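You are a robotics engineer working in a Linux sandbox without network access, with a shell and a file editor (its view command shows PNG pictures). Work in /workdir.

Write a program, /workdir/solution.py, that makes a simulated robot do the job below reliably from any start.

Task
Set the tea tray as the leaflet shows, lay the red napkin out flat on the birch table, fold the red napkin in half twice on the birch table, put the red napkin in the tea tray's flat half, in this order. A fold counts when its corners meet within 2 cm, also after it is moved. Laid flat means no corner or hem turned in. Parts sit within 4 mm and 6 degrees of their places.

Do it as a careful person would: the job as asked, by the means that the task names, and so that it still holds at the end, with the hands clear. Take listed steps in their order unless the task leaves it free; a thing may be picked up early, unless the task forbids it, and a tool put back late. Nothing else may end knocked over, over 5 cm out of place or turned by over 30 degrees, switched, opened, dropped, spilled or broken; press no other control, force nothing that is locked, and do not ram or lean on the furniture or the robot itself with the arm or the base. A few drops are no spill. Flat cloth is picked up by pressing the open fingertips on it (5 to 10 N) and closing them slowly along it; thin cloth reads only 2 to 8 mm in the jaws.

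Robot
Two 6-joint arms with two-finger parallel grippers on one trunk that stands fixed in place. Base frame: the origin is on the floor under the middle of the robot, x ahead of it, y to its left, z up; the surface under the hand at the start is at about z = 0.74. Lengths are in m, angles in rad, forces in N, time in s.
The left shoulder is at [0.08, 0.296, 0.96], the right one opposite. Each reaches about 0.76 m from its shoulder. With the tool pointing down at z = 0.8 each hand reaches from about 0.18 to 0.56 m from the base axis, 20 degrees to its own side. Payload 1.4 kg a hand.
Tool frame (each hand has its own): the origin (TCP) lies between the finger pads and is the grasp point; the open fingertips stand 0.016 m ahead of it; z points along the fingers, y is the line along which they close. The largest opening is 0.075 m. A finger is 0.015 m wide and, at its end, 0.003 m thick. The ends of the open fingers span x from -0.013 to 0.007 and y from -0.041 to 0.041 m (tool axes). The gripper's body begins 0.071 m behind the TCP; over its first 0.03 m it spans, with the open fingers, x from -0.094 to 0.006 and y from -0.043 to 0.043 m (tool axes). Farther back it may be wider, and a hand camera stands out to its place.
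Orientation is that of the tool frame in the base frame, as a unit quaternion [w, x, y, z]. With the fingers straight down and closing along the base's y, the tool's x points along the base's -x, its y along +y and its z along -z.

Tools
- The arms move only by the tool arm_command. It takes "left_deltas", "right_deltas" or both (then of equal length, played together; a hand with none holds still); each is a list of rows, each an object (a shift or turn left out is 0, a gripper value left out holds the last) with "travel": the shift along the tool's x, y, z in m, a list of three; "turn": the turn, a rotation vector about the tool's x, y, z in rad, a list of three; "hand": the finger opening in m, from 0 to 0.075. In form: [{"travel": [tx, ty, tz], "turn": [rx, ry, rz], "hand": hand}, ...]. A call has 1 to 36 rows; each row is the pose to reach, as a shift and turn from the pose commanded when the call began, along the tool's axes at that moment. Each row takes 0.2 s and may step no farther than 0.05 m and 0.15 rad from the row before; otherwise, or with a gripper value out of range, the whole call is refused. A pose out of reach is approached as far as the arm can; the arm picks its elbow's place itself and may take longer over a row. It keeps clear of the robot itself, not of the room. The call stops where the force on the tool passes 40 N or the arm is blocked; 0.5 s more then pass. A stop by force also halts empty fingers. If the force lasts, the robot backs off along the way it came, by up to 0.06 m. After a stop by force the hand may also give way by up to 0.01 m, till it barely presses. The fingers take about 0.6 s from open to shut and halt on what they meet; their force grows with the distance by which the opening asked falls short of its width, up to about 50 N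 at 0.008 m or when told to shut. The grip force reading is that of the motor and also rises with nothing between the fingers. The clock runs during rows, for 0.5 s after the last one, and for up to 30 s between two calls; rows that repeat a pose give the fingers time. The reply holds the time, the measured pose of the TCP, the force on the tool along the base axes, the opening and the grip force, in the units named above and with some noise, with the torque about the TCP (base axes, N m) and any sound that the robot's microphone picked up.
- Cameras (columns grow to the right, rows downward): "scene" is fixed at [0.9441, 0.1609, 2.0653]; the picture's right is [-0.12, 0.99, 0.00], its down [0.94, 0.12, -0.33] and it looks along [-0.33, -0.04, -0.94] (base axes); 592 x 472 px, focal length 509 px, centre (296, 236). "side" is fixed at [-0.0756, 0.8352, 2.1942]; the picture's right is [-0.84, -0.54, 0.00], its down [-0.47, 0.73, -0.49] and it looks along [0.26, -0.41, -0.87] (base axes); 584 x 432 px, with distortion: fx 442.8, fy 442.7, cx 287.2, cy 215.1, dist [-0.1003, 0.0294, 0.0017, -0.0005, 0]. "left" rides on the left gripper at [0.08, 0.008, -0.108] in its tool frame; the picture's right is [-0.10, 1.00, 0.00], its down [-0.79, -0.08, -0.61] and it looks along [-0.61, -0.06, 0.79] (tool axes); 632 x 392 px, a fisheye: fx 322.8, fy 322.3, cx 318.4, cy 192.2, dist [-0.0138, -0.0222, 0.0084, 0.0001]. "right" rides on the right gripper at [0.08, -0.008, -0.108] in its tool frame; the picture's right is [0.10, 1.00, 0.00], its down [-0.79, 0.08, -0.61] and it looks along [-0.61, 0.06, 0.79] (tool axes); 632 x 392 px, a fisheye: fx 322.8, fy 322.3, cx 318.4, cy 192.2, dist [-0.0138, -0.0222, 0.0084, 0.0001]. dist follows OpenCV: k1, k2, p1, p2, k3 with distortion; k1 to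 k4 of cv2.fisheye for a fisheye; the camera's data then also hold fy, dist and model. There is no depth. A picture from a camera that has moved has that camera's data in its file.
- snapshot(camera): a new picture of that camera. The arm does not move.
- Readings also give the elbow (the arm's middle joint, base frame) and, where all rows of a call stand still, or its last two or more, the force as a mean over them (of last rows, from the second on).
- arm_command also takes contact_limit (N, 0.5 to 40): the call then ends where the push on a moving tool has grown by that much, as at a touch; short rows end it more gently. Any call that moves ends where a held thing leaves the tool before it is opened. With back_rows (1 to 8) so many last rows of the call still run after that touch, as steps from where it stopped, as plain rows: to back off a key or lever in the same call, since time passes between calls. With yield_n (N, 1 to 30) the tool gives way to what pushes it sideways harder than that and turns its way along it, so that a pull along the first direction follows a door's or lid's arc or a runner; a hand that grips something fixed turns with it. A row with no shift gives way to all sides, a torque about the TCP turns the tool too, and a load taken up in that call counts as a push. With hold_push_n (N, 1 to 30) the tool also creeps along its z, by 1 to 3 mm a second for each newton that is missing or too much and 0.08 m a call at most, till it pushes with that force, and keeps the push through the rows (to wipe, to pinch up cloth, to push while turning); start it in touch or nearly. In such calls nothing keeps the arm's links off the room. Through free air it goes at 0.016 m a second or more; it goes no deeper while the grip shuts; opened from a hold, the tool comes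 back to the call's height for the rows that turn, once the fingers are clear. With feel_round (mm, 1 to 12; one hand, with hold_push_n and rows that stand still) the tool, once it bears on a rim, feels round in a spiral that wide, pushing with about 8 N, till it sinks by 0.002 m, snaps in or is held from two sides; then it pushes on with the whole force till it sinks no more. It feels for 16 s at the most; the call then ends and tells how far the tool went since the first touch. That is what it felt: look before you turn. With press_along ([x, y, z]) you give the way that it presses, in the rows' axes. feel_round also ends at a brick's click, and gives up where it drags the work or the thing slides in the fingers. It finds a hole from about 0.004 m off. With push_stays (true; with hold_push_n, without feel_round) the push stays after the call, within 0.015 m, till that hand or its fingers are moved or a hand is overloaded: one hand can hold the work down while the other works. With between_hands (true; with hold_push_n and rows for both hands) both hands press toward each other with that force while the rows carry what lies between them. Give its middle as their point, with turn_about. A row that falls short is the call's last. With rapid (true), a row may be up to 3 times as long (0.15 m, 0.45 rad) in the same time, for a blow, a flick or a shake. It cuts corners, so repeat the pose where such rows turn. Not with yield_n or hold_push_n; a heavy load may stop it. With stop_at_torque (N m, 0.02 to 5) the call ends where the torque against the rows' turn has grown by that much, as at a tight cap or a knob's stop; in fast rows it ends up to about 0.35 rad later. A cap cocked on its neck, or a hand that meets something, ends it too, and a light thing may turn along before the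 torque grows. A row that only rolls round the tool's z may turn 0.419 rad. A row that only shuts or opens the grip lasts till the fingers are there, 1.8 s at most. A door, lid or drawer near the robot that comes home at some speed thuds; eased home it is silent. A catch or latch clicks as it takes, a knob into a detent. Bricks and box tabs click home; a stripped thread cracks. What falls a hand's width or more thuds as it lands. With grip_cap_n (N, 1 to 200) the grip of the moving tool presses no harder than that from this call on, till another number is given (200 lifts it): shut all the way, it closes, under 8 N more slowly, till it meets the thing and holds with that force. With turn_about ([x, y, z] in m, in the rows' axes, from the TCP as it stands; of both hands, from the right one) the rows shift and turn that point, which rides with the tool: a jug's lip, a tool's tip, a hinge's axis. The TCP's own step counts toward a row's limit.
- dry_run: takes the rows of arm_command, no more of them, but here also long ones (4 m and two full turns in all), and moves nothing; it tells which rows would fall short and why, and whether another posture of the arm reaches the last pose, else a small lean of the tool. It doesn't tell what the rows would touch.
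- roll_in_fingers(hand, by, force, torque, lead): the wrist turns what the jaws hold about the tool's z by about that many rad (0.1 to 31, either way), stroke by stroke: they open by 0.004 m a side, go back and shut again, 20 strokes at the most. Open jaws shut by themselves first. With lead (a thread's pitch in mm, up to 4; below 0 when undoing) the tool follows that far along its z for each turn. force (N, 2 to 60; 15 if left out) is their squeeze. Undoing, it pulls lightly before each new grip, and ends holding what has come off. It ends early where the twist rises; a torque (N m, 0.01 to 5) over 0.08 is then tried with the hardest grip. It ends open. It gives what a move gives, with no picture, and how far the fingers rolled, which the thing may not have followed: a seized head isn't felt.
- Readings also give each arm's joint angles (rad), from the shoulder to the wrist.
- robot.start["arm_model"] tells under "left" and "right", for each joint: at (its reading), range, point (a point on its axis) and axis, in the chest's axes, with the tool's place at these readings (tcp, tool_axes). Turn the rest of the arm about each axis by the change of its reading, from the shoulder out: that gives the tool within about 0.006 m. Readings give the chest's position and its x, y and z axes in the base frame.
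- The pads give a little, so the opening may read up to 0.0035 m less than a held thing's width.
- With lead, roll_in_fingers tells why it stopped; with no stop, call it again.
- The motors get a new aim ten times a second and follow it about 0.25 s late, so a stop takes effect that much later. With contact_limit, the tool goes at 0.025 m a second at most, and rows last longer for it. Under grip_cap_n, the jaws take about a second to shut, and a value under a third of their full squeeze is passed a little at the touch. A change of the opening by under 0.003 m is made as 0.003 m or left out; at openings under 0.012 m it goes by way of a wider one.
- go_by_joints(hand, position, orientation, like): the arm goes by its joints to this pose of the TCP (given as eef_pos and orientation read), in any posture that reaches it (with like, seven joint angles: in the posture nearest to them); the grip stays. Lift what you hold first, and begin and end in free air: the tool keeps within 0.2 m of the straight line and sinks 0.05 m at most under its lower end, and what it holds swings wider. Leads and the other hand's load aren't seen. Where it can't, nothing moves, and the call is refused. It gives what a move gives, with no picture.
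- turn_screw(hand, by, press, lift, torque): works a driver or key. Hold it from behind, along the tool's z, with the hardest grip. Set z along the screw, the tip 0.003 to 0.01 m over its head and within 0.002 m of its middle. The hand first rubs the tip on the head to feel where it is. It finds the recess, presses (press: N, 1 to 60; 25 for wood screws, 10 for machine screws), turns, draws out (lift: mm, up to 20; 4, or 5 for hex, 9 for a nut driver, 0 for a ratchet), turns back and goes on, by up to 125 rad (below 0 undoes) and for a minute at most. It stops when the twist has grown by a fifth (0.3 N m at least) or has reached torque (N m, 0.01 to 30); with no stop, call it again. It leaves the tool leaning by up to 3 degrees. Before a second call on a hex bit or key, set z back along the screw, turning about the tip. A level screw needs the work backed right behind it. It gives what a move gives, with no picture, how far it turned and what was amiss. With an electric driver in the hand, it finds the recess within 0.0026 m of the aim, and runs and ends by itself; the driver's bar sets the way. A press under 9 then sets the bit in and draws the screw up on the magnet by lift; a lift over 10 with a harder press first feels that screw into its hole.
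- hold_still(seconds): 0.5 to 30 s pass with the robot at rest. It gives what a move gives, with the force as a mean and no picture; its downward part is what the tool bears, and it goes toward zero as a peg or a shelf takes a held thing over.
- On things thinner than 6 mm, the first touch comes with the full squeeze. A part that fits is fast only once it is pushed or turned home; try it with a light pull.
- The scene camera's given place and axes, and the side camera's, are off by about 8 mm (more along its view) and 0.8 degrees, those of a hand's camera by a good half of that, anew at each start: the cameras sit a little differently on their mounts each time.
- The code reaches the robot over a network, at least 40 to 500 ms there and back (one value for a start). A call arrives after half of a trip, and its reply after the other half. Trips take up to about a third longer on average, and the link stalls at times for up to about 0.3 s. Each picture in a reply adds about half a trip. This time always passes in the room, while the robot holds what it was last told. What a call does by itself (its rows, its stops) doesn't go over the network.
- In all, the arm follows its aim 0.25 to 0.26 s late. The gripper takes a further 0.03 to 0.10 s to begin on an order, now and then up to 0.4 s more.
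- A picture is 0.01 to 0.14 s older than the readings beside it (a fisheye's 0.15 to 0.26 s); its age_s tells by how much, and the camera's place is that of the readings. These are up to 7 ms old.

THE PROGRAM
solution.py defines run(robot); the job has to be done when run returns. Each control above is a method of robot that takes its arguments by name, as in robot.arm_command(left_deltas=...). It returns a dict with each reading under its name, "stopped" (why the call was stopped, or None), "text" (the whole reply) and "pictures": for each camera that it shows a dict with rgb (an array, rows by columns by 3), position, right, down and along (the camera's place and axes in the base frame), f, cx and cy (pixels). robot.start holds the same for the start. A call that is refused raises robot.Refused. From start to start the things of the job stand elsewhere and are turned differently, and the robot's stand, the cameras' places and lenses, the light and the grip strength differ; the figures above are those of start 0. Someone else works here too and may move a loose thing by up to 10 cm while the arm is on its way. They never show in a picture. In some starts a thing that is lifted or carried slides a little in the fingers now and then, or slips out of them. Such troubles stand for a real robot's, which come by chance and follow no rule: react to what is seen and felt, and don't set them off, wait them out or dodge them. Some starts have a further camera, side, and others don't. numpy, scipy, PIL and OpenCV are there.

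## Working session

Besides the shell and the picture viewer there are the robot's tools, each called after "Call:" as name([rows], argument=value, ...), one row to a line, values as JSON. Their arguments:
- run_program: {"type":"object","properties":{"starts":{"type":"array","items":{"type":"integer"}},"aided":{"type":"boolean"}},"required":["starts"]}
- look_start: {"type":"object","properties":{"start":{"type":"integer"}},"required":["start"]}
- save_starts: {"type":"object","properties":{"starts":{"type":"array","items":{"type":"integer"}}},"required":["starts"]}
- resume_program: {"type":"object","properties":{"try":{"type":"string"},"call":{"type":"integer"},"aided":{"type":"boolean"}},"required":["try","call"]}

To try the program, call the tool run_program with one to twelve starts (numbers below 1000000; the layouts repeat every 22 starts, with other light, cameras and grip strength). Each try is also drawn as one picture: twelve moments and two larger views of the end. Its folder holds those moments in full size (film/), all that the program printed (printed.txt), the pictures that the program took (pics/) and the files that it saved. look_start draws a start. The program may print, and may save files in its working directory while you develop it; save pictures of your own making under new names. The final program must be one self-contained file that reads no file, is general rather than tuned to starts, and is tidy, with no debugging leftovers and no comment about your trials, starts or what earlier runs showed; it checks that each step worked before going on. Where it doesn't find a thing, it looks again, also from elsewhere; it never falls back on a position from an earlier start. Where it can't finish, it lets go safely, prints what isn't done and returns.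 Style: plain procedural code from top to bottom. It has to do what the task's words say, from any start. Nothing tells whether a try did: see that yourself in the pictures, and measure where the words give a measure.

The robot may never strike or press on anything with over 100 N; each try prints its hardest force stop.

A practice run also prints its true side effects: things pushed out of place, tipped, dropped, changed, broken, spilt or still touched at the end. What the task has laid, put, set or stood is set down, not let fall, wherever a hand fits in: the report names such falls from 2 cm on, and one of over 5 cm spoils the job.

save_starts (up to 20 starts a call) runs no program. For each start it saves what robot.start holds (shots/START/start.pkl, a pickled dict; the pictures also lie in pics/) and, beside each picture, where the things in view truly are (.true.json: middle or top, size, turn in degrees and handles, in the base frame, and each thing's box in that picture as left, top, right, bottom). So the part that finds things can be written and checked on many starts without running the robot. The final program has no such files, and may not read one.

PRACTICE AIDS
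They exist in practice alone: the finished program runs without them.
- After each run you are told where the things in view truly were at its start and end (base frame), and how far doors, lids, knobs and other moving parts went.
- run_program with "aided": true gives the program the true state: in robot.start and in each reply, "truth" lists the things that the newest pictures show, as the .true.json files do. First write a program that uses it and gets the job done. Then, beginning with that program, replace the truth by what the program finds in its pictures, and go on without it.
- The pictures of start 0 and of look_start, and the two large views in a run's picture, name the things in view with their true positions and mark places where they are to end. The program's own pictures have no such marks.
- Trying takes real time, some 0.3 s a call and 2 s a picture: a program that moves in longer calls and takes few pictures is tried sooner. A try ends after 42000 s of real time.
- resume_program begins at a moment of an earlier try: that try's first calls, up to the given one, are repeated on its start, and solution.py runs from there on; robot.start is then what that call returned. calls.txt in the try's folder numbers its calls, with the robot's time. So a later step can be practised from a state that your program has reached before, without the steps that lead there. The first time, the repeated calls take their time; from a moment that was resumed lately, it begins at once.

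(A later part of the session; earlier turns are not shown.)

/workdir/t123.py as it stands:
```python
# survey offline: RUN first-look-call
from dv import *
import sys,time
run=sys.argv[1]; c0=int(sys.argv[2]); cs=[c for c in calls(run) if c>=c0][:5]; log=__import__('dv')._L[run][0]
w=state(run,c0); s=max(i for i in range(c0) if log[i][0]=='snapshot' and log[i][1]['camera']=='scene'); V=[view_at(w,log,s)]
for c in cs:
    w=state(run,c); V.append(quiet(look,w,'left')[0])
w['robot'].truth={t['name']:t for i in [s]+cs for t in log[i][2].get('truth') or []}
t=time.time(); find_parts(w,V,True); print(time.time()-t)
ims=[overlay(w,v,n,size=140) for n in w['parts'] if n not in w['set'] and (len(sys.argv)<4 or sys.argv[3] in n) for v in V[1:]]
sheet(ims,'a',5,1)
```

Call:
run_program(starts=[365,366,367,368,369,370,371,372,373,374,375,376], aided=true)

```text
start 365: the program ran to its end; ended at 1229 s after 705 calls; force stops 0; side effects: none; picture: runs/124_start365/film.png
truly, at the start (base frame, m): wooden tea tray middle [0.569, 0.284, 0.751], turned -89.0 degrees; tea cup middle [0.348, 0.529, 0.784], turned -12.0 degrees; mint tea tin middle [0.327, 0.224, 0.778], turned -50.0 degrees; sugar pot middle [0.365, 0.154, 0.77], turned -90.0 degrees; tea infuser middle [0.397, 0.416, 0.775], turned -113.0 degrees; cup lid middle [0.375, 0.31, 0.763], turned 5.0 degrees; sugar pot lid middle [0.365, 0.077, 0.757], turned -90.0 degrees; red napkin middle [0.477, -0.283, 0.757], its own corners [[0.556, -0.195, 0.752], [0.523, -0.302, 0.741], [0.476, -0.438, 0.761], [0.379, -0.205, 0.741]], 37% lying open; birch table top [0.68, 0.12, 0.74], turned -90.0 degrees; tea tray's flat half top [0.569, 0.207, 0.745], turned -89.0 degrees; drying board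 middle [0.365, 0.29, 0.744], turned -90.0 degrees
truly, at the end (base frame, m): wooden tea tray middle [0.569, 0.284, 0.751], turned -89.0 degrees; tea cup middle [0.514, 0.388, 0.781], turned -41.0 degrees; mint tea tin middle [0.619, 0.425, 0.775], turned 5.0 degrees; sugar pot middle [0.621, 0.345, 0.767], turned -63.0 degrees; tea infuser middle [0.435, 0.409, 0.774], turned -97.0 degrees; cup lid middle [0.375, 0.31, 0.763], turned 5.0 degrees; sugar pot lid middle [0.622, 0.345, 0.791], turned -47.0 degrees; red napkin middle [0.477, -0.283, 0.757], its own corners [[0.556, -0.195, 0.752], [0.523, -0.302, 0.741], [0.476, -0.438, 0.761], [0.379, -0.205, 0.741]], 37% lying open; birch table top [0.68, 0.12, 0.74], turned -90.0 degrees; tea tray's flat half top [0.569, 0.207, 0.745], turned -89.0 degrees; drying board middle [0.365, 0.29, 0.744], turned -90.0 degrees; moisture meter middle [0.3, -0.667, 0.91], turned 90.0 degrees; copper watering jug middle [0.088, -0.731, 0.962], turned -70.0 degrees; soaking bowl middle [-0.12, -0.68, 0.928], turned 90.0 degrees; seedling tray middle [0.57, -0.71, 0.934], turned 90.0 degrees
CRASH    ~~~~^^^^^^^
  File "solution.py", line 2747, in run
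    set_tray(w,calibrate(w)); park(w)
    ~~~~~~~~^^^^^^^^^^^^^^^^
  File "solution.py", line 1499, in set_tray
    raise RuntimeError("the " + name + " could not be set in its place")
RuntimeError: the tea infuser could not be set in its place

start 366: the program ran to its end; ended at 2371 s after 1584 calls; force stops 0; side effects: none; picture: runs/124_start366/film.png
truly, at the start (base frame, m): wooden tea tray middle [0.56, 0.38, 0.751], turned -90.0 degrees; tea cup middle [0.343, 0.626, 0.784], turned -107.0 degrees; mint tea tin middle [0.335, 0.328, 0.778], turned -161.0 degrees; sugar pot middle [0.333, 0.254, 0.77], turned -14.0 degrees; tea infuser middle [0.329, 0.514, 0.775], turned -78.0 degrees; cup lid middle [0.396, 0.416, 0.763], turned -23.0 degrees; sugar pot lid middle [0.365, 0.177, 0.757], turned -90.0 degrees; red napkin middle [0.46, -0.17, 0.758], its own corners [[0.498, -0.087, 0.764], [0.492, -0.185, 0.741], [0.463, -0.328, 0.763], [0.351, -0.099, 0.741]], 37% lying open; birch table top [0.68, 0.22, 0.74], turned -90.0 degrees; tea tray's flat half top [0.56, 0.304, 0.745], turned -90.0 degrees; drying board middle [0.365, 0.39, 0.744], turned -90.0 degrees
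truly, at the end (base frame, m): wooden tea tray middle [0.56, 0.38, 0.751], turned -90.0 degrees; tea cup middle [0.509, 0.485, 0.781], turned -116.0 degrees; mint tea tin middle [0.614, 0.521, 0.775], turned -170.0 degrees; sugar pot middle [0.612, 0.44, 0.767], turned 70.0 degrees; tea infuser middle [0.375, 0.497, 0.775], turned -90.0 degrees; cup lid middle [0.396, 0.416, 0.763], turned -23.0 degrees; sugar pot lid middle [0.612, 0.441, 0.791], turned -54.0 degrees; red napkin middle [0.46, -0.17, 0.758], its own corners [[0.498, -0.087, 0.764], [0.492, -0.185, 0.741], [0.463, -0.328, 0.763], [0.351, -0.099, 0.741]], 37% lying open; birch table top [0.68, 0.22, 0.74], turned -90.0 degrees; tea tray's flat half top [0.56, 0.303, 0.745], turned -90.0 degrees; moisture meter middle [0.3, -0.567, 0.91], turned 90.0 degrees; drying board middle [0.365, 0.39, 0.744], turned -90.0 degrees; copper watering jug middle [0.088, -0.631, 0.962], turned -70.0 degrees; soaking bowl middle [-0.12, -0.58, 0.928], turned 90.0 degrees; seed jar lid middle [-0.04, -0.75, 0.984], turned 90.0 degrees; seed jar middle [-0.04, -0.75, 0.944], turned 90.0 degrees
CRASH    ~~~~^^^^^^^
  File "solution.py", line 2747, in run
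    set_tray(w,calibrate(w)); park(w)
    ~~~~~~~~^^^^^^^^^^^^^^^^
  File "solution.py", line 1499, in set_tray
    raise RuntimeError("the " + name + " could not be set in its place")
RuntimeError: the tea infuser could not be set in its place

start 367: the program did not end by itself; ended at 716 s after 436 calls; force stops 0; side effects: none; picture: runs/124_start367/film.png
truly, at the start (base frame, m): wooden tea tray middle [0.521, 0.302, 0.751], turned -89.0 degrees; tea cup middle [0.311, 0.53, 0.784], turned -168.0 degrees; mint tea tin middle [0.315, 0.234, 0.778], turned -90.0 degrees; sugar pot middle [0.315, 0.154, 0.77], turned -90.0 degrees; tea infuser middle [0.28, 0.407, 0.775], turned -38.0 degrees; cup lid middle [0.279, 0.306, 0.763], turned -10.0 degrees; sugar pot lid middle [0.315, 0.077, 0.757], turned -90.0 degrees; red napkin middle [0.459, -0.304, 0.758], its own corners [[0.457, -0.2, 0.761], [0.507, -0.289, 0.741], [0.546, -0.42, 0.741], [0.343, -0.276, 0.741]], 34% lying open; birch table top [0.63, 0.12, 0.74], turned -90.0 degrees; tea tray's flat half top [0.523, 0.226, 0.745], turned -89.0 degrees; drying board middle [0.315, 0.29, 0.744], turned -90.0 degrees
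truly, at the end (base frame, m): wooden tea tray middle [0.521, 0.302, 0.751], turned -89.0 degrees; tea cup middle [0.466, 0.406, 0.781], turned 165.0 degrees; mint tea tin middle [0.571, 0.443, 0.775], turned -30.0 degrees; sugar pot middle [0.571, 0.363, 0.767], turned -42.0 degrees; tea infuser middle [0.316, 0.382, 0.774], turned -29.0 degrees; cup lid middle [0.279, 0.306, 0.763], turned -10.0 degrees; sugar pot lid middle [0.571, 0.362, 0.791], turned -47.0 degrees; red napkin middle [0.459, -0.304, 0.758], its own corners [[0.457, -0.2, 0.761], [0.507, -0.289, 0.741], [0.546, -0.42, 0.741], [0.343, -0.276, 0.741]], 34% lying open; birch table top [0.63, 0.12, 0.74], turned -90.0 degrees; tea tray's flat half top [0.523, 0.226, 0.745], turned -89.0 degrees; moisture meter middle [0.25, -0.667, 0.91], turned 90.0 degrees; drying board middle [0.315, 0.29, 0.744], turned -90.0 degrees; copper watering jug middle [0.038, -0.731, 0.962], turned -70.0 degrees; tea tray leaflet middle [0.763, 0.192, 0.873], turned -94.0 degrees; seedling tray middle [0.52, -0.71, 0.934], turned 90.0 degrees

start 368: the program ran to its end; ended at 888 s after 600 calls; force stops 0; side effects: none; picture: runs/124_start368/film.png
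truly, at the start (base frame, m): wooden tea tray middle [0.567, 0.345, 0.751], turned -92.0 degrees; tea cup middle [0.346, 0.582, 0.784], turned 22.0 degrees; mint tea tin middle [0.389, 0.28, 0.778], turned -134.0 degrees; sugar pot middle [0.404, 0.207, 0.77], turned -3.0 degrees; tea infuser middle [0.309, 0.482, 0.772], turned 103.0 degrees; cup lid middle [0.335, 0.383, 0.763], turned -16.0 degrees; sugar pot lid middle [0.365, 0.127, 0.757], turned -90.0 degrees; red napkin middle [0.479, -0.256, 0.761], its own corners [[0.551, -0.165, 0.753], [0.498, -0.248, 0.741], [0.519, -0.4, 0.768], [0.386, -0.196, 0.741]], 32% lying open; birch table top [0.68, 0.17, 0.74], turned -90.0 degrees; tea tray's flat half top [0.565, 0.269, 0.745], turned -92.0 degrees; drying board middle [0.365, 0.34, 0.744], turned -90.0 degrees
truly, at the end (base frame, m): wooden tea tray middle [0.568, 0.346, 0.751], turned -92.0 degrees; tea cup middle [0.519, 0.45, 0.781], turned -12.0 degrees; mint tea tin middle [0.627, 0.485, 0.775], turned 19.0 degrees; sugar pot middle [0.623, 0.404, 0.767], turned 22.0 degrees; tea infuser middle [0.519, 0.449, 0.8], turned 54.0 degrees; cup lid middle [0.518, 0.449, 0.835], turned -16.0 degrees; sugar pot lid middle [0.622, 0.403, 0.791], turned -50.0 degrees; red napkin middle [0.479, -0.256, 0.761], its own corners [[0.551, -0.165, 0.753], [0.498, -0.248, 0.741], [0.519, -0.4, 0.768], [0.386, -0.196, 0.741]], 32% lying open; birch table top [0.68, 0.17, 0.74], turned -90.0 degrees; tea tray's flat half top [0.565, 0.269, 0.745], turned -92.0 degrees; moisture meter middle [0.3, -0.617, 0.91], turned 90.0 degrees; copper watering jug middle [0.088, -0.681, 0.962], turned -70.0 degrees; drying board middle [0.365, 0.34, 0.744], turned -90.0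 degrees; soaking bowl middle [-0.12, -0.63, 0.928], turned 90.0 degrees; seedling tray middle [0.57, -0.66, 0.934], turned 90.0 degrees; seed jar lid middle [-0.04, -0.8, 0.984], turned 90.0 degrees

start 369: the program ran to its end; ended at 1189 s after 739 calls; force stops 0; side effects: none; picture: runs/124_start369/film.png
truly, at the start (base frame, m): wooden tea tray middle [0.512, 0.347, 0.751], turned -92.0 degrees; tea cup middle [0.369, 0.578, 0.781], turned 4.0 degrees; mint tea tin middle [0.348, 0.274, 0.778], turned 120.0 degrees; sugar pot middle [0.283, 0.195, 0.77], turned -26.0 degrees; tea infuser middle [0.308, 0.497, 0.775], turned -91.0 degrees; cup lid middle [0.315, 0.37, 0.763], turned -90.0 degrees; sugar pot lid middle [0.266, 0.117, 0.754], turned 129.0 degrees; red napkin middle [0.385, -0.264, 0.759], its own corners [[0.43, -0.159, 0.754], [0.407, -0.272, 0.741], [0.399, -0.417, 0.764], [0.332, -0.197, 0.741]], 30% lying open; birch table top [0.63, 0.17, 0.74], turned -90.0 degrees; tea tray's flat half top [0.51, 0.271, 0.745], turned -92.0 degrees; drying board middle [0.315, 0.34, 0.744], turned -90.0 degrees
truly, at the end (base frame, m): wooden tea tray middle [0.512, 0.347, 0.751], turned -92.0 degrees; tea cup middle [0.461, 0.451, 0.781], turned -18.0 degrees; mint tea tin middle [0.567, 0.485, 0.775], turned 145.0 degrees; sugar pot middle [0.565, 0.407, 0.767], turned 19.0 degrees; tea infuser middle [0.37, 0.574, 0.772], turned -125.0 degrees; cup lid middle [0.315, 0.37, 0.763], turned -90.0 degrees; sugar pot lid middle [0.564, 0.407, 0.791], turned -174.0 degrees; red napkin middle [0.385, -0.264, 0.759], its own corners [[0.43, -0.159, 0.754], [0.407, -0.272, 0.741], [0.399, -0.417, 0.764], [0.332, -0.197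, 0.741]], 30% lying open; birch table top [0.63, 0.17, 0.74], turned -90.0 degrees; tea tray's flat half top [0.509, 0.271, 0.745], turned -92.0 degrees; drying board middle [0.315, 0.34, 0.744], turned -90.0 degrees; moisture meter middle [0.25, -0.617, 0.91], turned 90.0 degrees; copper watering jug middle [0.038, -0.681, 0.962], turned -70.0 degrees; seedling tray middle [0.52, -0.66, 0.934], turned 90.0 degrees
CRASH    ~~~~^^^^^^^
  File "solution.py", line 2747, in run
    set_tray(w,calibrate(w)); park(w)
    ~~~~~~~~^^^^^^^^^^^^^^^^
  File "solution.py", line 1499, in set_tray
    raise RuntimeError("the " + name + " could not be set in its place")
RuntimeError: the tea infuser could not be set in its place

start 370: the program ran to its end; ended at 1128 s after 756 calls; force stops 0; side effects: none; picture: runs/124_start370/film.png
truly, at the start (base frame, m): wooden tea tray middle [0.51, 0.28, 0.751], turned -90.0 degrees; tea cup middle [0.28, 0.523, 0.784], turned -36.0 degrees; mint tea tin middle [0.287, 0.224, 0.778], turned 73.0 degrees; sugar pot middle [0.366, 0.229, 0.767], turned -149.0 degrees; tea infuser middle [0.277, 0.395, 0.775], turned -7.0 degrees; cup lid middle [0.315, 0.32, 0.763], turned -90.0 degrees; sugar pot lid middle [0.279, 0.072, 0.757], turned -150.0 degrees; red napkin middle [0.372, -0.265, 0.76], its own corners [[0.409, -0.164, 0.755], [0.388, -0.268, 0.741], [0.401, -0.412, 0.77], [0.314, -0.208, 0.741]], 30% lying open; birch table top [0.63, 0.12, 0.74], turned -90.0 degrees; tea tray's flat half top [0.51, 0.204, 0.745], turned -90.0 degrees; drying board middle [0.315, 0.29, 0.744], turned -90.0 degrees
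truly, at the end (base frame, m): wooden tea tray middle [0.51, 0.28, 0.751], turned -90.0 degrees; tea cup middle [0.457, 0.384, 0.781], turned -64.0 degrees; mint tea tin middle [0.563, 0.421, 0.775], turned 70.0 degrees; sugar pot middle [0.561, 0.341, 0.767], turned -98.0 degrees; tea infuser middle [0.456, 0.383, 0.8], turned -64.0 degrees; cup lid middle [0.379, 0.355, 0.764], turned -89.0 degrees; sugar pot lid middle [0.56, 0.341, 0.791], turned -84.0 degrees; red napkin middle [0.372, -0.265, 0.76], its own corners [[0.409, -0.164, 0.755], [0.388, -0.268, 0.741], [0.401, -0.412, 0.77], [0.314, -0.208, 0.741]], 30% lying open; birch table top [0.63, 0.12, 0.74], turned -90.0 degrees; tea tray's flat half top [0.51, 0.204, 0.745], turned -90.0 degrees; moisture meter middle [0.25, -0.667, 0.91], turned 90.0 degrees; copper watering jug middle [0.038, -0.731, 0.962], turned -70.0 degrees; tea tray leaflet middle [0.74, 0.143, 0.873], turned -92.0 degrees; drying board middle [0.315, 0.29, 0.744], turned -90.0 degrees; seedling tray middle [0.52, -0.71, 0.934], turned 90.0 degrees; soaking bowl middle [-0.17, -0.68, 0.928], turned 90.0 degrees
CRASH , in run
    try: _run(robot)
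         ~~~~^^^^^^^
  File "solution.py", line 2747, in run
    set_tray(w,calibrate(w)); park(w)
    ~~~~~~~~^^^^^^^^^^^^^^^^
  File "solution.py", line 1491, in set_tray
    raise RuntimeError("the " + name + " was not found")
RuntimeError: the cup lid was not found

start 371: the program ran to its end; ended at 892 s after 488 calls; force stops 0; side effects: none; picture: runs/124_start371/film.png
truly, at the start (base frame, m): wooden tea tray middle [0.569, 0.386, 0.751], turned -89.0 degrees; tea cup middle [0.392, 0.622, 0.784], turned 116.0 degrees; mint tea tin middle [0.386, 0.323, 0.778], turned -13.0 degrees; sugar pot middle [0.308, 0.314, 0.766], turned -29.0 degrees; tea infuser middle [0.347, 0.53, 0.775], turned -67.0 degrees; cup lid middle [0.317, 0.448, 0.761], turned -91.0 degrees; sugar pot lid middle [0.403, 0.227, 0.757], turned -162.0 degrees; red napkin middle [0.453, -0.169, 0.757], its own corners [[0.474, -0.061, 0.75], [0.472, -0.166, 0.74], [0.53, -0.309, 0.767], [0.334, -0.137, 0.741]], 35% lying open; birch table top [0.68, 0.22, 0.74], turned -90.0 degrees; tea tray's flat half top [0.57, 0.31, 0.745], turned -89.0 degrees; drying board middle [0.365, 0.39, 0.744], turned -90.0 degrees
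truly, at the end (base frame, m): wooden tea tray middle [0.569, 0.386, 0.751], turned -89.0 degrees; tea cup middle [0.392, 0.622, 0.784], turned 116.0 degrees; mint tea tin middle [0.618, 0.527, 0.775], turned 11.0 degrees; sugar pot middle [0.619, 0.448, 0.767], turned 25.0 degrees; tea infuser middle [0.347, 0.53, 0.775], turned -67.0 degrees; cup lid middle [0.317, 0.448, 0.761], turned -91.0 degrees; sugar pot lid middle [0.444, 0.26, 0.757], turned -149.0 degrees; red napkin middle [0.453, -0.169, 0.757], its own corners [[0.474, -0.061, 0.75], [0.472, -0.166, 0.74], [0.53, -0.309, 0.767], [0.334, -0.137, 0.741]], 35% lying open; birch table top [0.68, 0.22, 0.74], turned -90.0 degrees; tea tray's flat half top [0.571, 0.31, 0.745], turned -89.0 degrees; moisture meter middle [0.3, -0.567, 0.91], turned 90.0 degrees; drying board middle [0.365, 0.39, 0.744], turned -90.0 degrees; copper watering jug middle [0.088, -0.631, 0.962], turned -70.0 degrees; tea tray leaflet middle [0.797, 0.295, 0.873], turned -90.0 degrees; soaking bowl middle [-0.12, -0.58, 0.928], turned 90.0 degrees; seedling tray middle [0.57, -0.61, 0.934], turned 90.0 degrees
CRASH  ~~~~^^^^^^^
  File "solution.py", line 2747, in run
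    set_tray(w,calibrate(w)); park(w)
    ~~~~~~~~^^^^^^^^^^^^^^^^
  File "solution.py", line 1499, in set_tray
    raise RuntimeError("the " + name + " could not be set in its place")
RuntimeError: the sugar pot lid could not be set in its place

start 372: the simulator could not run this start; take another

start 373: the program did not end by itself; ended at 618 s after 449 calls; force stops 0; side effects: none; picture: runs/124_start373/film.png
truly, at the start (base frame, m): wooden tea tray middle [0.569, 0.347, 0.751], turned -89.0 degrees; tea cup middle [0.331, 0.563, 0.784], turned 162.0 degrees; mint tea tin middle [0.391, 0.368, 0.778], turned 86.0 degrees; sugar pot middle [0.419, 0.198, 0.767], turned 100.0 degrees; tea infuser middle [0.339, 0.469, 0.775], turned 103.0 degrees; cup lid middle [0.311, 0.385, 0.76], turned -81.0 degrees; sugar pot lid middle [0.34, 0.218, 0.757], turned 117.0 degrees; red napkin middle [0.498, -0.238, 0.756], its own corners [[0.586, -0.15, 0.751], [0.523, -0.23, 0.741], [0.501, -0.39, 0.741], [0.418, -0.155, 0.741]], 36% lying open; birch table top [0.68, 0.17, 0.74], turned -90.0 degrees; tea tray's flat half top [0.57, 0.27, 0.745], turned -89.0 degrees; drying board middle [0.365, 0.34, 0.744], turned -90.0 degrees
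truly, at the end (base frame, m): wooden tea tray middle [0.569, 0.347, 0.751], turned -89.0 degrees; tea cup middle [0.514, 0.449, 0.781], turned 135.0 degrees; mint tea tin middle [0.62, 0.488, 0.775], turned 93.0 degrees; sugar pot middle [0.621, 0.408, 0.767], turned 126.0 degrees; tea infuser middle [0.651, 0.566, 0.765], turned -46.0 degrees; cup lid middle [0.309, 0.385, 0.76], turned -81.0 degrees; sugar pot lid middle [0.62, 0.407, 0.791], turned 147.0 degrees; red napkin middle [0.498, -0.238, 0.756], its own corners [[0.586, -0.15, 0.751], [0.523, -0.23, 0.741], [0.501, -0.39, 0.741], [0.418, -0.155, 0.741]], 36% lying open; birch table top [0.68, 0.17, 0.74], turned -90.0 degrees; tea tray's flat half top [0.571, 0.27, 0.745], turned -89.0 degrees; moisture meter middle [0.3, -0.617, 0.91], turned 90.0 degrees; copper watering jug middle [0.088, -0.681, 0.962], turned -70.0 degrees; drying board middle [0.362, 0.34, 0.744], turned -91.0 degrees; tea tray leaflet middle [0.8, 0.289, 0.873], turned -91.0 degrees; soaking bowl middle [-0.12, -0.63, 0.928], turned 90.0 degrees; seedling tray middle [0.57, -0.66, 0.934], turned 90.0 degrees

start 374: the program ran to its end; ended at 564 s after 271 calls; force stops 0; side effects: none; picture: runs/124_start374/film.png
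truly, at the start (base frame, m): wooden tea tray middle [0.516, 0.351, 0.751], turned -86.0 degrees; tea cup middle [0.338, 0.543, 0.784], turned 59.0 degrees; mint tea tin middle [0.294, 0.283, 0.778], turned -112.0 degrees; sugar pot middle [0.341, 0.213, 0.77], turned 107.0 degrees; tea infuser middle [0.315, 0.46, 0.775], turned -90.0 degrees; cup lid middle [0.315, 0.37, 0.763], turned -90.0 degrees; sugar pot lid middle [0.285, 0.121, 0.757], turned -139.0 degrees; red napkin middle [0.42, -0.223, 0.756], its own corners [[0.445, -0.117, 0.765], [0.452, -0.228, 0.741], [0.47, -0.364, 0.75], [0.321, -0.165, 0.741]], 35% lying open; birch table top [0.63, 0.17, 0.74], turned -90.0 degrees; tea tray's flat half top [0.522, 0.274, 0.745], turned -86.0 degrees; drying board middle [0.315, 0.34, 0.744], turned -90.0 degrees
truly, at the end (base frame, m): wooden tea tray middle [0.516, 0.35, 0.751], turned -86.0 degrees; tea cup middle [0.338, 0.543, 0.784], turned 59.0 degrees; mint tea tin middle [0.553, 0.425, 0.776], turned -122.0 degrees; sugar pot middle [0.341, 0.213, 0.77], turned 107.0 degrees; tea infuser middle [0.315, 0.46, 0.775], turned -90.0 degrees; cup lid middle [0.315, 0.37, 0.763], turned -90.0 degrees; sugar pot lid middle [0.285, 0.121, 0.757], turned -139.0 degrees; red napkin middle [0.42, -0.223, 0.756], its own corners [[0.445, -0.117, 0.765], [0.452, -0.228, 0.741], [0.47, -0.364, 0.75], [0.321, -0.165, 0.741]], 35% lying open; birch table top [0.63, 0.17, 0.74], turned -90.0 degrees; tea tray's flat half top [0.522, 0.274, 0.745], turned -86.0 degrees; moisture meter middle [0.25, -0.617, 0.91], turned 90.0 degrees; tea tray leaflet middle [0.764, 0.271, 0.873], turned -90.0 degrees; copper watering jug middle [0.038, -0.681, 0.962], turned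 -70.0 degrees; drying board middle [0.315, 0.34, 0.744], turned -90.0 degrees; seedling tray middle [0.52, -0.66, 0.934], turned 90.0 degrees; soaking bowl middle [-0.17, -0.63, 0.928], turned 90.0 degrees
CRASH   ~~~~^^^^^^^
  File "solution.py", line 2747, in run
    set_tray(w,calibrate(w)); park(w)
    ~~~~~~~~^^^^^^^^^^^^^^^^
  File "solution.py", line 1499, in set_tray
    raise RuntimeError("the " + name + " could not be set in its place")
RuntimeError: the mint tea tin could not be set in its place

start 375: the program ran to its end; ended at 931 s after 616 calls; force stops 0; side effects: none; picture: runs/124_start375/film.png
truly, at the start (base frame, m): wooden tea tray middle [0.597, 0.328, 0.751], turned -90.0 degrees; tea cup middle [0.407, 0.533, 0.784], turned 14.0 degrees; mint tea tin middle [0.441, 0.246, 0.778], turned -9.0 degrees; sugar pot middle [0.429, 0.168, 0.77], turned 73.0 degrees; tea infuser middle [0.415, 0.41, 0.775], turned -90.0 degrees; cup lid middle [0.415, 0.32, 0.763], turned -90.0 degrees; sugar pot lid middle [0.392, 0.089, 0.757], turned -18.0 degrees; red napkin middle [0.475, -0.276, 0.756], its own corners [[0.496, -0.175, 0.761], [0.502, -0.27, 0.741], [0.552, -0.415, 0.761], [0.412, -0.248, 0.741]], 36% lying open; birch table top [0.73, 0.12, 0.74], turned -90.0 degrees; tea tray's flat half top [0.598, 0.251, 0.745], turned -90.0 degrees; drying board middle [0.415, 0.29, 0.744], turned -90.0 degrees
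truly, at the end (base frame, m): wooden tea tray middle [0.598, 0.328, 0.751], turned -90.0 degrees; tea cup middle [0.544, 0.43, 0.781], turned -8.0 degrees; mint tea tin middle [0.65, 0.468, 0.775], turned 16.0 degrees; sugar pot middle [0.651, 0.389, 0.767], turned 101.0 degrees; tea infuser middle [0.544, 0.43, 0.8], turned -64.0 degrees; cup lid middle [0.544, 0.431, 0.835], turned -77.0 degrees; sugar pot lid middle [0.651, 0.388, 0.791], turned 19.0 degrees; red napkin middle [0.475, -0.276, 0.756], its own corners [[0.496, -0.175, 0.761], [0.502, -0.27, 0.741], [0.552, -0.415, 0.761], [0.412, -0.248, 0.741]], 36% lying open; birch table top [0.73, 0.12, 0.74], turned -90.0 degrees; tea tray's flat half top [0.598, 0.251, 0.745], turned -90.0 degrees; moisture meter middle [0.35, -0.667, 0.91], turned 90.0 degrees; copper watering jug middle [0.138, -0.731, 0.962], turned -70.0 degrees; drying board middle [0.415, 0.29, 0.744], turned -90.0 degrees; soaking bowl middle [-0.07, -0.68, 0.928], turned 90.0 degrees; seed jar lid middle [0.01, -0.85, 0.984], turned 90.0 degrees; seed jar middle [0.01, -0.85, 0.944], turned 90.0 degrees

start 376: the program ran to its end; ended at 1012 s after 751 calls; force stops 0; side effects: none; picture: runs/124_start376/film.png
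truly, at the start (base frame, m): wooden tea tray middle [0.506, 0.338, 0.751], turned -89.0 degrees; tea cup middle [0.294, 0.544, 0.784], turned 162.0 degrees; mint tea tin middle [0.306, 0.262, 0.778], turned -24.0 degrees; sugar pot middle [0.303, 0.187, 0.77], turned -136.0 degrees; tea infuser middle [0.293, 0.449, 0.775], turned -5.0 degrees; cup lid middle [0.281, 0.362, 0.763], turned 121.0 degrees; sugar pot lid middle [0.277, 0.111, 0.757], turned 56.0 degrees; red napkin middle [0.441, -0.239, 0.758], its own corners [[0.493, -0.146, 0.749], [0.486, -0.255, 0.741], [0.436, -0.402, 0.741], [0.358, -0.151, 0.741]], 37% lying open; birch table top [0.63, 0.17, 0.74], turned -90.0 degrees; tea tray's flat half top [0.508, 0.262, 0.745], turned -89.0 degrees; drying board middle [0.315, 0.34, 0.744], turned -90.0 degrees
truly, at the end (base frame, m): wooden tea tray middle [0.506, 0.338, 0.751], turned -89.0 degrees; tea cup middle [0.452, 0.44, 0.781], turned 132.0 degrees; mint tea tin middle [0.556, 0.479, 0.775], turned -38.0 degrees; sugar pot middle [0.556, 0.4, 0.767], turned -85.0 degrees; tea infuser middle [0.452, 0.44, 0.8], turned -34.0 degrees; cup lid middle [0.403, 0.427, 0.79], turned 102.0 degrees; sugar pot lid middle [0.555, 0.4, 0.791], turned 136.0 degrees; red napkin middle [0.441, -0.239, 0.758], its own corners [[0.493, -0.146, 0.749], [0.486, -0.255, 0.741], [0.436, -0.402, 0.741], [0.358, -0.151, 0.741]], 37% lying open; birch table top [0.63, 0.17, 0.74], turned -90.0 degrees; tea tray's flat half top [0.508, 0.262, 0.745], turned -89.0 degrees; moisture meter middle [0.25, -0.617, 0.91], turned 90.0 degrees; copper watering jug middle [0.038, -0.681, 0.962], turned -70.0 degrees; seedling tray middle [0.52, -0.66, 0.934], turned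 90.0 degrees; drying board middle [0.315, 0.34, 0.744], turned -90.0 degrees; soaking bowl middle [-0.17, -0.63, 0.928], turned 90.0 degrees; tea tray leaflet middle [0.76, 0.258, 0.873], turned -96.0 degrees
CRASH , in run
    try: _run(robot)
         ~~~~^^^^^^^
  File "solution.py", line 2747, in run
    set_tray(w,calibrate(w)); park(w)
    ~~~~~~~~^^^^^^^^^^^^^^^^
  File "solution.py", line 1491, in set_tray
    raise RuntimeError("the " + name + " was not found")
RuntimeError: the cup lid was not found
```

```bash
cd /workdir; for s in 365 366 367 368 369 370 371 373 374 375 376; do echo "--- $s"; awk '/^DROP/{p=1;n=0} p&&/DROP|found|plan|aside|gripped|SET|seated|ends|!!/{n++; if(n<11) print} /SET/{p=0}' runs/124_start$s/dbg.txt | awk '/^DROP/{nm=$2" "$3} !/found/ || index($0,nm)' | cut -c1-125; done
```

```text
--- 365
DROP sugar pot 9 18 138
  found sugar pot lid 44697 [0.36  0.078 0.757] 0 0.79 ([0.365, 0.077, 0.757], 0)
  found sugar pot 232717 [0.37  0.149 0.77 ] 0 0.74 ([0.375, 0.148, 0.77], 0)
  plan sugar pot [1.   0.22] [ 20. -26.]
  plan sugar pot [1.   0.22] [ 20. -26.]
  gripped 0.041 ([0.375, 0.147, 0.77], 0)
    seated? [0.8 0.2 0. ] 1.2 0.9 ([0.62, 0.345, 0.767], 0)
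DROP sugar pot lid 13 0 262
  found sugar pot lid 44290 [0.549 0.232 0.753] 0 0.76 ([0.553, 0.231, 0.754], 0)
  plan sugar pot lid [-1.27  1.  ] [25. -8.]
  plan sugar pot lid [-1.33  1.  ] [25. -8.]
  gripped 0.0414 ([0.555, 0.23, 0.755], 0)
    seated? [ 0.5 -0.  -0. ] 3.9 0.64 ([0.622, 0.345, 0.791], 0)
  SET ([0.622, 0.345, 0.791], 0)
DROP tea infuser 3 14 439
  found tea infuser 269942 [0.298 0.325 0.766] 82 0.43 ([0.435, 0.409, 0.774], 49)
  plan tea infuser [0.46 0.97] [ 60. -10.]
  plan tea infuser [0.77 0.97] [ 60. -10.]
  gripped 0.0 ([0.435, 0.409, 0.774], 49)
  found tea infuser 291425 [0.298 0.297 0.766] 83 0.47 ([0.435, 0.409, 0.774], 49)
  plan tea infuser [0.37 0.97] [60. 10.]
  plan tea infuser [0.19 0.97] [60. 10.]
--- 366
DROP mint tea tin 16 27 56
  found mint tea tin 66623 [0.566 0.449 0.784] 0 0.9 ([0.57, 0.44, 0.785], 0)
  plan mint tea tin [1. 1.] [30. 16.]
  plan mint tea tin [1. 1.] [30. 16.]
  gripped 0.0473 ([0.57, 0.44, 0.785], 0)
DROP tea cup 11 20 478
  found tea cup 88217 [0.379 0.578 0.775] 91 0.66 ([0.388, 0.568, 0.776], 89)
  plan tea cup [0.37 0.84] [60. 11.]
  plan tea cup [0.57 0.84] [60. 11.]
  gripped 0.0548 ([0.387, 0.566, 0.776], 90)
    seated? [-0.2 -0.4 -2. ] 4.1 0.53 ([0.508, 0.485, 0.781], 180)
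  SET ([0.508, 0.485, 0.781], 180)
--- 367
DROP sugar pot 16 24 122
  found sugar pot lid 44622 [0.32  0.072 0.757] 0 0.86 ([0.315, 0.077, 0.757], 0)
  found sugar pot 343628 [0.342 0.138 0.77 ] 0 0.82 ([0.337, 0.142, 0.77], 0)
  plan sugar pot [1.   0.22] [ 15. -30.]
  plan sugar pot [1.   0.22] [ 15. -30.]
  gripped 0.0413 ([0.336, 0.142, 0.77], 0)
    seated? [-1.4 -0.4  0.2] 0.2 0.79 ([0.571, 0.364, 0.767], 0)
DROP sugar pot lid 15 0 240
  found sugar pot lid 44225 [0.517 0.292 0.753] 0 0.68 ([0.509, 0.296, 0.754], 0)
  plan sugar pot lid [-1.26  1.  ] [20. -1.]
  plan sugar pot lid [-1.34  1.  ] [20. -1.]
  gripped 0.0416 ([0.51, 0.296, 0.754], 0)
    seated? [-0.5 -0.7  0.3] 3.9 0.72 ([0.571, 0.362, 0.791], 0)
  SET ([0.571, 0.362, 0.791], 0)
DROP tea infuser 4 27 410
--- 368
DROP mint tea tin 12 27 56
  ends [np.float32(0.29752928), np.float32(0.3412311)]
  found mint tea tin 62236 [0.495 0.414 0.78 ] 90 0.76 ([0.498, 0.409, 0.779], 89)
  plan mint tea tin [0.98 1.  ] [ 50. 132.]
  plan mint tea tin [0.98 1.  ] [ 50. 132.]
DROP tea cup 7 10 310
  found tea cup 86898 [0.416 0.549 0.782] 15 0.7 ([0.419, 0.543, 0.781], 15)
  plan tea cup [1. 1.] [15. 36.]
  plan tea cup [1. 1.] [15. 36.]
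  gripped 0.0551 ([0.419, 0.544, 0.781], 15)
    seated? [-0.7 -1.5 -0.5] 0.1 0.75 ([0.52, 0.45, 0.781], 0)
  SET ([0.52, 0.45, 0.781], 0)
DROP cup lid 3 0 509
  found cup lid 44598 [0.377 0.416 0.763] 0 0.67 ([0.381, 0.409, 0.763], 0)
  plan cup lid [1. 1.] [15. 20.]
  plan cup lid [1. 1.] [15. 20.]
  gripped 0.0166 ([0.381, 0.409, 0.763], 0)
    seated? [-1.5 -0.7 -1. ] 3.8 0.59 ([0.518, 0.449, 0.835], 0)
  SET ([0.518, 0.449, 0.835], 0)
--- 369
DROP sugar pot 3 39 126
  found sugar pot lid 44703 [0.266 0.118 0.754] 19 0.72 ([0.266, 0.117, 0.754], 21)
  found sugar pot 218251 [0.336 0.204 0.77 ] 0 0.81 ([0.336, 0.203, 0.77], 0)
  plan sugar pot [1.   0.22] [ 15. -19.]
  plan sugar pot [1.   0.22] [ 15. -19.]
  gripped 0.0409 ([0.338, 0.203, 0.771], 0)
  aside 1.26 [0.    0.    1.    0.325 0.172 0.748]
DROP sugar pot lid 13 0 281
  found sugar pot lid 44302 [0.292 0.148 0.757] 0 0.71 ([0.292, 0.147, 0.757], 0)
  plan sugar pot lid [0.59 1.  ] [ 15. -63.]
  plan sugar pot lid [0.48 1.  ] [ 15. -63.]
  gripped 0.0418 ([0.291, 0.147, 0.757], 0)
    seated? [-1.4  0.   0.3] 3.9 0.7 ([0.564, 0.407, 0.791], 0)
  SET ([0.564, 0.407, 0.791], 0)
DROP tea infuser 16 14 467
  found tea infuser 261126 [0.254 0.207 0.767] 83 0.38 ([0.37, 0.574, 0.772], 169)
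  plan tea infuser [1. 1.] [50.  1.]
  plan tea infuser [0.91 1.  ] [50.  0.]
  found tea infuser 265028 [0.254 0.348 0.765] 82 0.45 ([0.37, 0.574, 0.772], 169)
  plan tea infuser [0.16 0.97] [70. 10.]
  found tea infuser 263892 [0.256 0.356 0.767] 77 0.54 ([0.37, 0.574, 0.772], 169)
--- 370
DROP mint tea tin 4 23 56
  ends [np.float32(0.3288318), np.float32(0.34977874)]
  found mint tea tin 69069 [0.373 0.272 0.767] 98 0.82 ([0.369, 0.272, 0.768], 82)
  plan mint tea tin [ 0.69 -1.  ] [-80. -84.]
  plan mint tea tin [ 0.65 -1.  ] [-80. -85.]
DROP tea cup 5 29 467
  found tea cup 89143 [0.346 0.506 0.785] 1 0.71 ([0.343, 0.505, 0.784], 0)
  plan tea cup [1. 1.] [15. 36.]
  plan tea cup [1. 1.] [15. 36.]
  gripped 0.0549 ([0.343, 0.504, 0.784], 0)
    seated? [ 2.8 -0.1 -0.4] 4.0 0.66 ([0.457, 0.384, 0.781], 0)
  SET ([0.457, 0.384, 0.781], 0)
DROP cup lid 11 0 662
RuntimeError: the cup lid was not found
--- 371
DROP sugar pot 12 29 158
  found sugar pot lid 44612 [0.398 0.225 0.756] 0 0.71 ([0.403, 0.227, 0.757], 0)
  found sugar pot 218156 [0.513 0.385 0.767] 0 0.84 ([0.518, 0.385, 0.767], 0)
  plan sugar pot [0.2  0.22] [25. 11.]
  plan sugar pot [0.24 0.22] [25. 11.]
  gripped 0.0407 ([0.519, 0.383, 0.767], 0)
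  !! 228 362.1 stopped in row 3 (left hand): th (contact)
DROP sugar pot lid 3 0 294
  found sugar pot lid 44204 [0.435 0.262 0.748] 0 0.58 ([0.444, 0.26, 0.757], 44)
  plan sugar pot lid [0.56 1.  ] [30. -6.]
  plan sugar pot lid [0.23 1.  ] [30. -6.]
  found sugar pot lid 44206 [0.434 0.262 0.748] 0 0.58 ([0.444, 0.26, 0.757], 44)
--- 373
DROP sugar pot 8 21 121
  found sugar pot lid 44645 [0.34  0.221 0.756] 0 0.77 ([0.34, 0.218, 0.757], 0)
  found sugar pot 228033 [0.509 0.276 0.768] 0 0.83 ([0.508, 0.274, 0.767], 0)
  plan sugar pot [0.29 0.22] [25. -3.]
  plan sugar pot [0.19 0.22] [25. -3.]
  gripped 0.0412 ([0.508, 0.274, 0.767], 0)
    seated? [ 0.1 -0.7 -0. ] 0.1 0.84 ([0.621, 0.408, 0.767], 0)
DROP sugar pot lid 6 0 242
  found sugar pot lid 44245 [0.438 0.265 0.748] 0 0.75 ([0.437, 0.264, 0.749], 0)
  plan sugar pot lid [0.52 1.  ] [30. -5.]
  plan sugar pot lid [0.32 1.  ] [30. -5.]
  gripped 0.0416 ([0.437, 0.263, 0.749], 0)
    seated? [-1.6 -0.3  0.4] 3.8 0.66 ([0.62, 0.407, 0.791], 0)
  SET ([0.62, 0.407, 0.791], 0)
DROP tea infuser 12 30 423
--- 374
DROP mint tea tin 16 18 56
  ends [np.float32(0.17356293), np.float32(0.2495342)]
  found mint tea tin 63316 [0.558 0.422 0.779] 87 0.44 ([0.553, 0.425, 0.776], 104)
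  plan mint tea tin [-0.53 -4.67] [ 80. -17.]
  plan mint tea tin [-0.77 -4.67] [ 80. -15.]
--- 375
DROP sugar pot 14 29 130
  found sugar pot lid 44672 [0.39  0.092 0.757] 0 0.74 ([0.392, 0.089, 0.757], 0)
  found sugar pot 214942 [0.606 0.332 0.767] 0 0.81 ([0.609, 0.325, 0.767], 0)
  plan sugar pot [0.16 0.22] [30.  3.]
  plan sugar pot [0.18 0.22] [30.  3.]
  gripped 0.0412 ([0.609, 0.325, 0.767], 0)
  aside 1.09 [0.    0.    1.    0.422 0.235 0.748]
DROP sugar pot lid 15 0 303
  found sugar pot lid 44272 [0.593 0.31  0.753] 0 0.74 ([0.596, 0.304, 0.754], 0)
  plan sugar pot lid [-1.26  0.84] [30.  1.]
  plan sugar pot lid [-1.36  0.84] [30.  1.]
  gripped 0.0412 ([0.597, 0.304, 0.754], 0)
    seated? [ 2.5 -0.3 -1.5] 0.1 0.53 ([0.651, 0.388, 0.791], 0)
  SET ([0.651, 0.388, 0.791], 0)
DROP tea infuser 11 16 463
  found tea infuser 264073 [0.462 0.439 0.773] 20 0.72 ([0.466, 0.433, 0.773], 20)
  plan tea infuser [0.97 1.  ] [15.  5.]
  plan tea infuser [0.97 1.  ] [15.  4.]
  gripped 0.0564 ([0.466, 0.435, 0.773], 20)
    seated? [-1.4 -0.6 -0.7] 0.3 0.87 ([0.544, 0.43, 0.8], 0)
  SET ([0.544, 0.43, 0.8], 0)
--- 376
DROP mint tea tin 15 31 56
  ends [np.float32(0.27343118), np.float32(0.25091788)]
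  found mint tea tin 89070 [0.538 0.484 0.779] 90 0.71 ([0.533, 0.48, 0.779], 89)
  plan mint tea tin [0.16 0.84] [60. 97.]
  plan mint tea tin [0.14 0.84] [60. 97.]
DROP tea cup 4 34 484
  found tea cup 87802 [0.346 0.546 0.784] 1 0.55 ([0.343, 0.543, 0.784], 0)
  plan tea cup [1. 1.] [15. 41.]
  plan tea cup [1. 1.] [15. 41.]
  gripped 0.0554 ([0.342, 0.543, 0.784], 0)
    seated? [-0.7 -0.7 -0.6] 0.2 0.64 ([0.451, 0.44, 0.781], 0)
  SET ([0.451, 0.44, 0.781], 0)
DROP cup lid 14 0 657
RuntimeError: the cup lid was not found
```

```bash
cd /workdir; for s in 368 370 376; do grep -m1 SET runs/124_start$s/dbg.txt; done; ls runs/124_start367 runs/124_start373 | tr '\n' ' '; grep -A8 "DROP tea cup" runs/124_start366/dbg.txt | grep look | awk '{print $2}' | tr '\n' ','; python3 t123.py 124_start366 480 "tea cup"
```

```text
  SET ([0.627, 0.485, 0.775], 0)
  SET ([0.563, 0.421, 0.775], 0)
  SET ([0.556, 0.479, 0.775], 0)
runs/124_start367: calls.txt dbg.txt film film.png pics printed.txt solution.py w_drop1.pkl w_drop2.pkl w_drop4.pkl  runs/124_start373: calls.txt dbg.txt film film.png pics printed.txt solution.py w_drop1.pkl w_drop2.pkl w_drop4.pkl 488,492,496,500,504,Traceback (most recent call last):
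  File "/workdir/t123.py", line 5, in <module>
    w=state(run,c0); s=max(i for i in range(c0) if log[i][0]=='snapshot' and log[i][1]['camera']=='scene'); V=[view_at(w,log,s)]
  File "/workdir/dv.py", line 39, in state
    log,S=_L[run]; w=pickle.loads(S[c]); j=max(k for k in range(c) if 'left_eef_pos' in log[k][2]); w['reading']=log[j][2]; w['robot']=One(log[c][2])
                                  ~^^^
KeyError: 480
```

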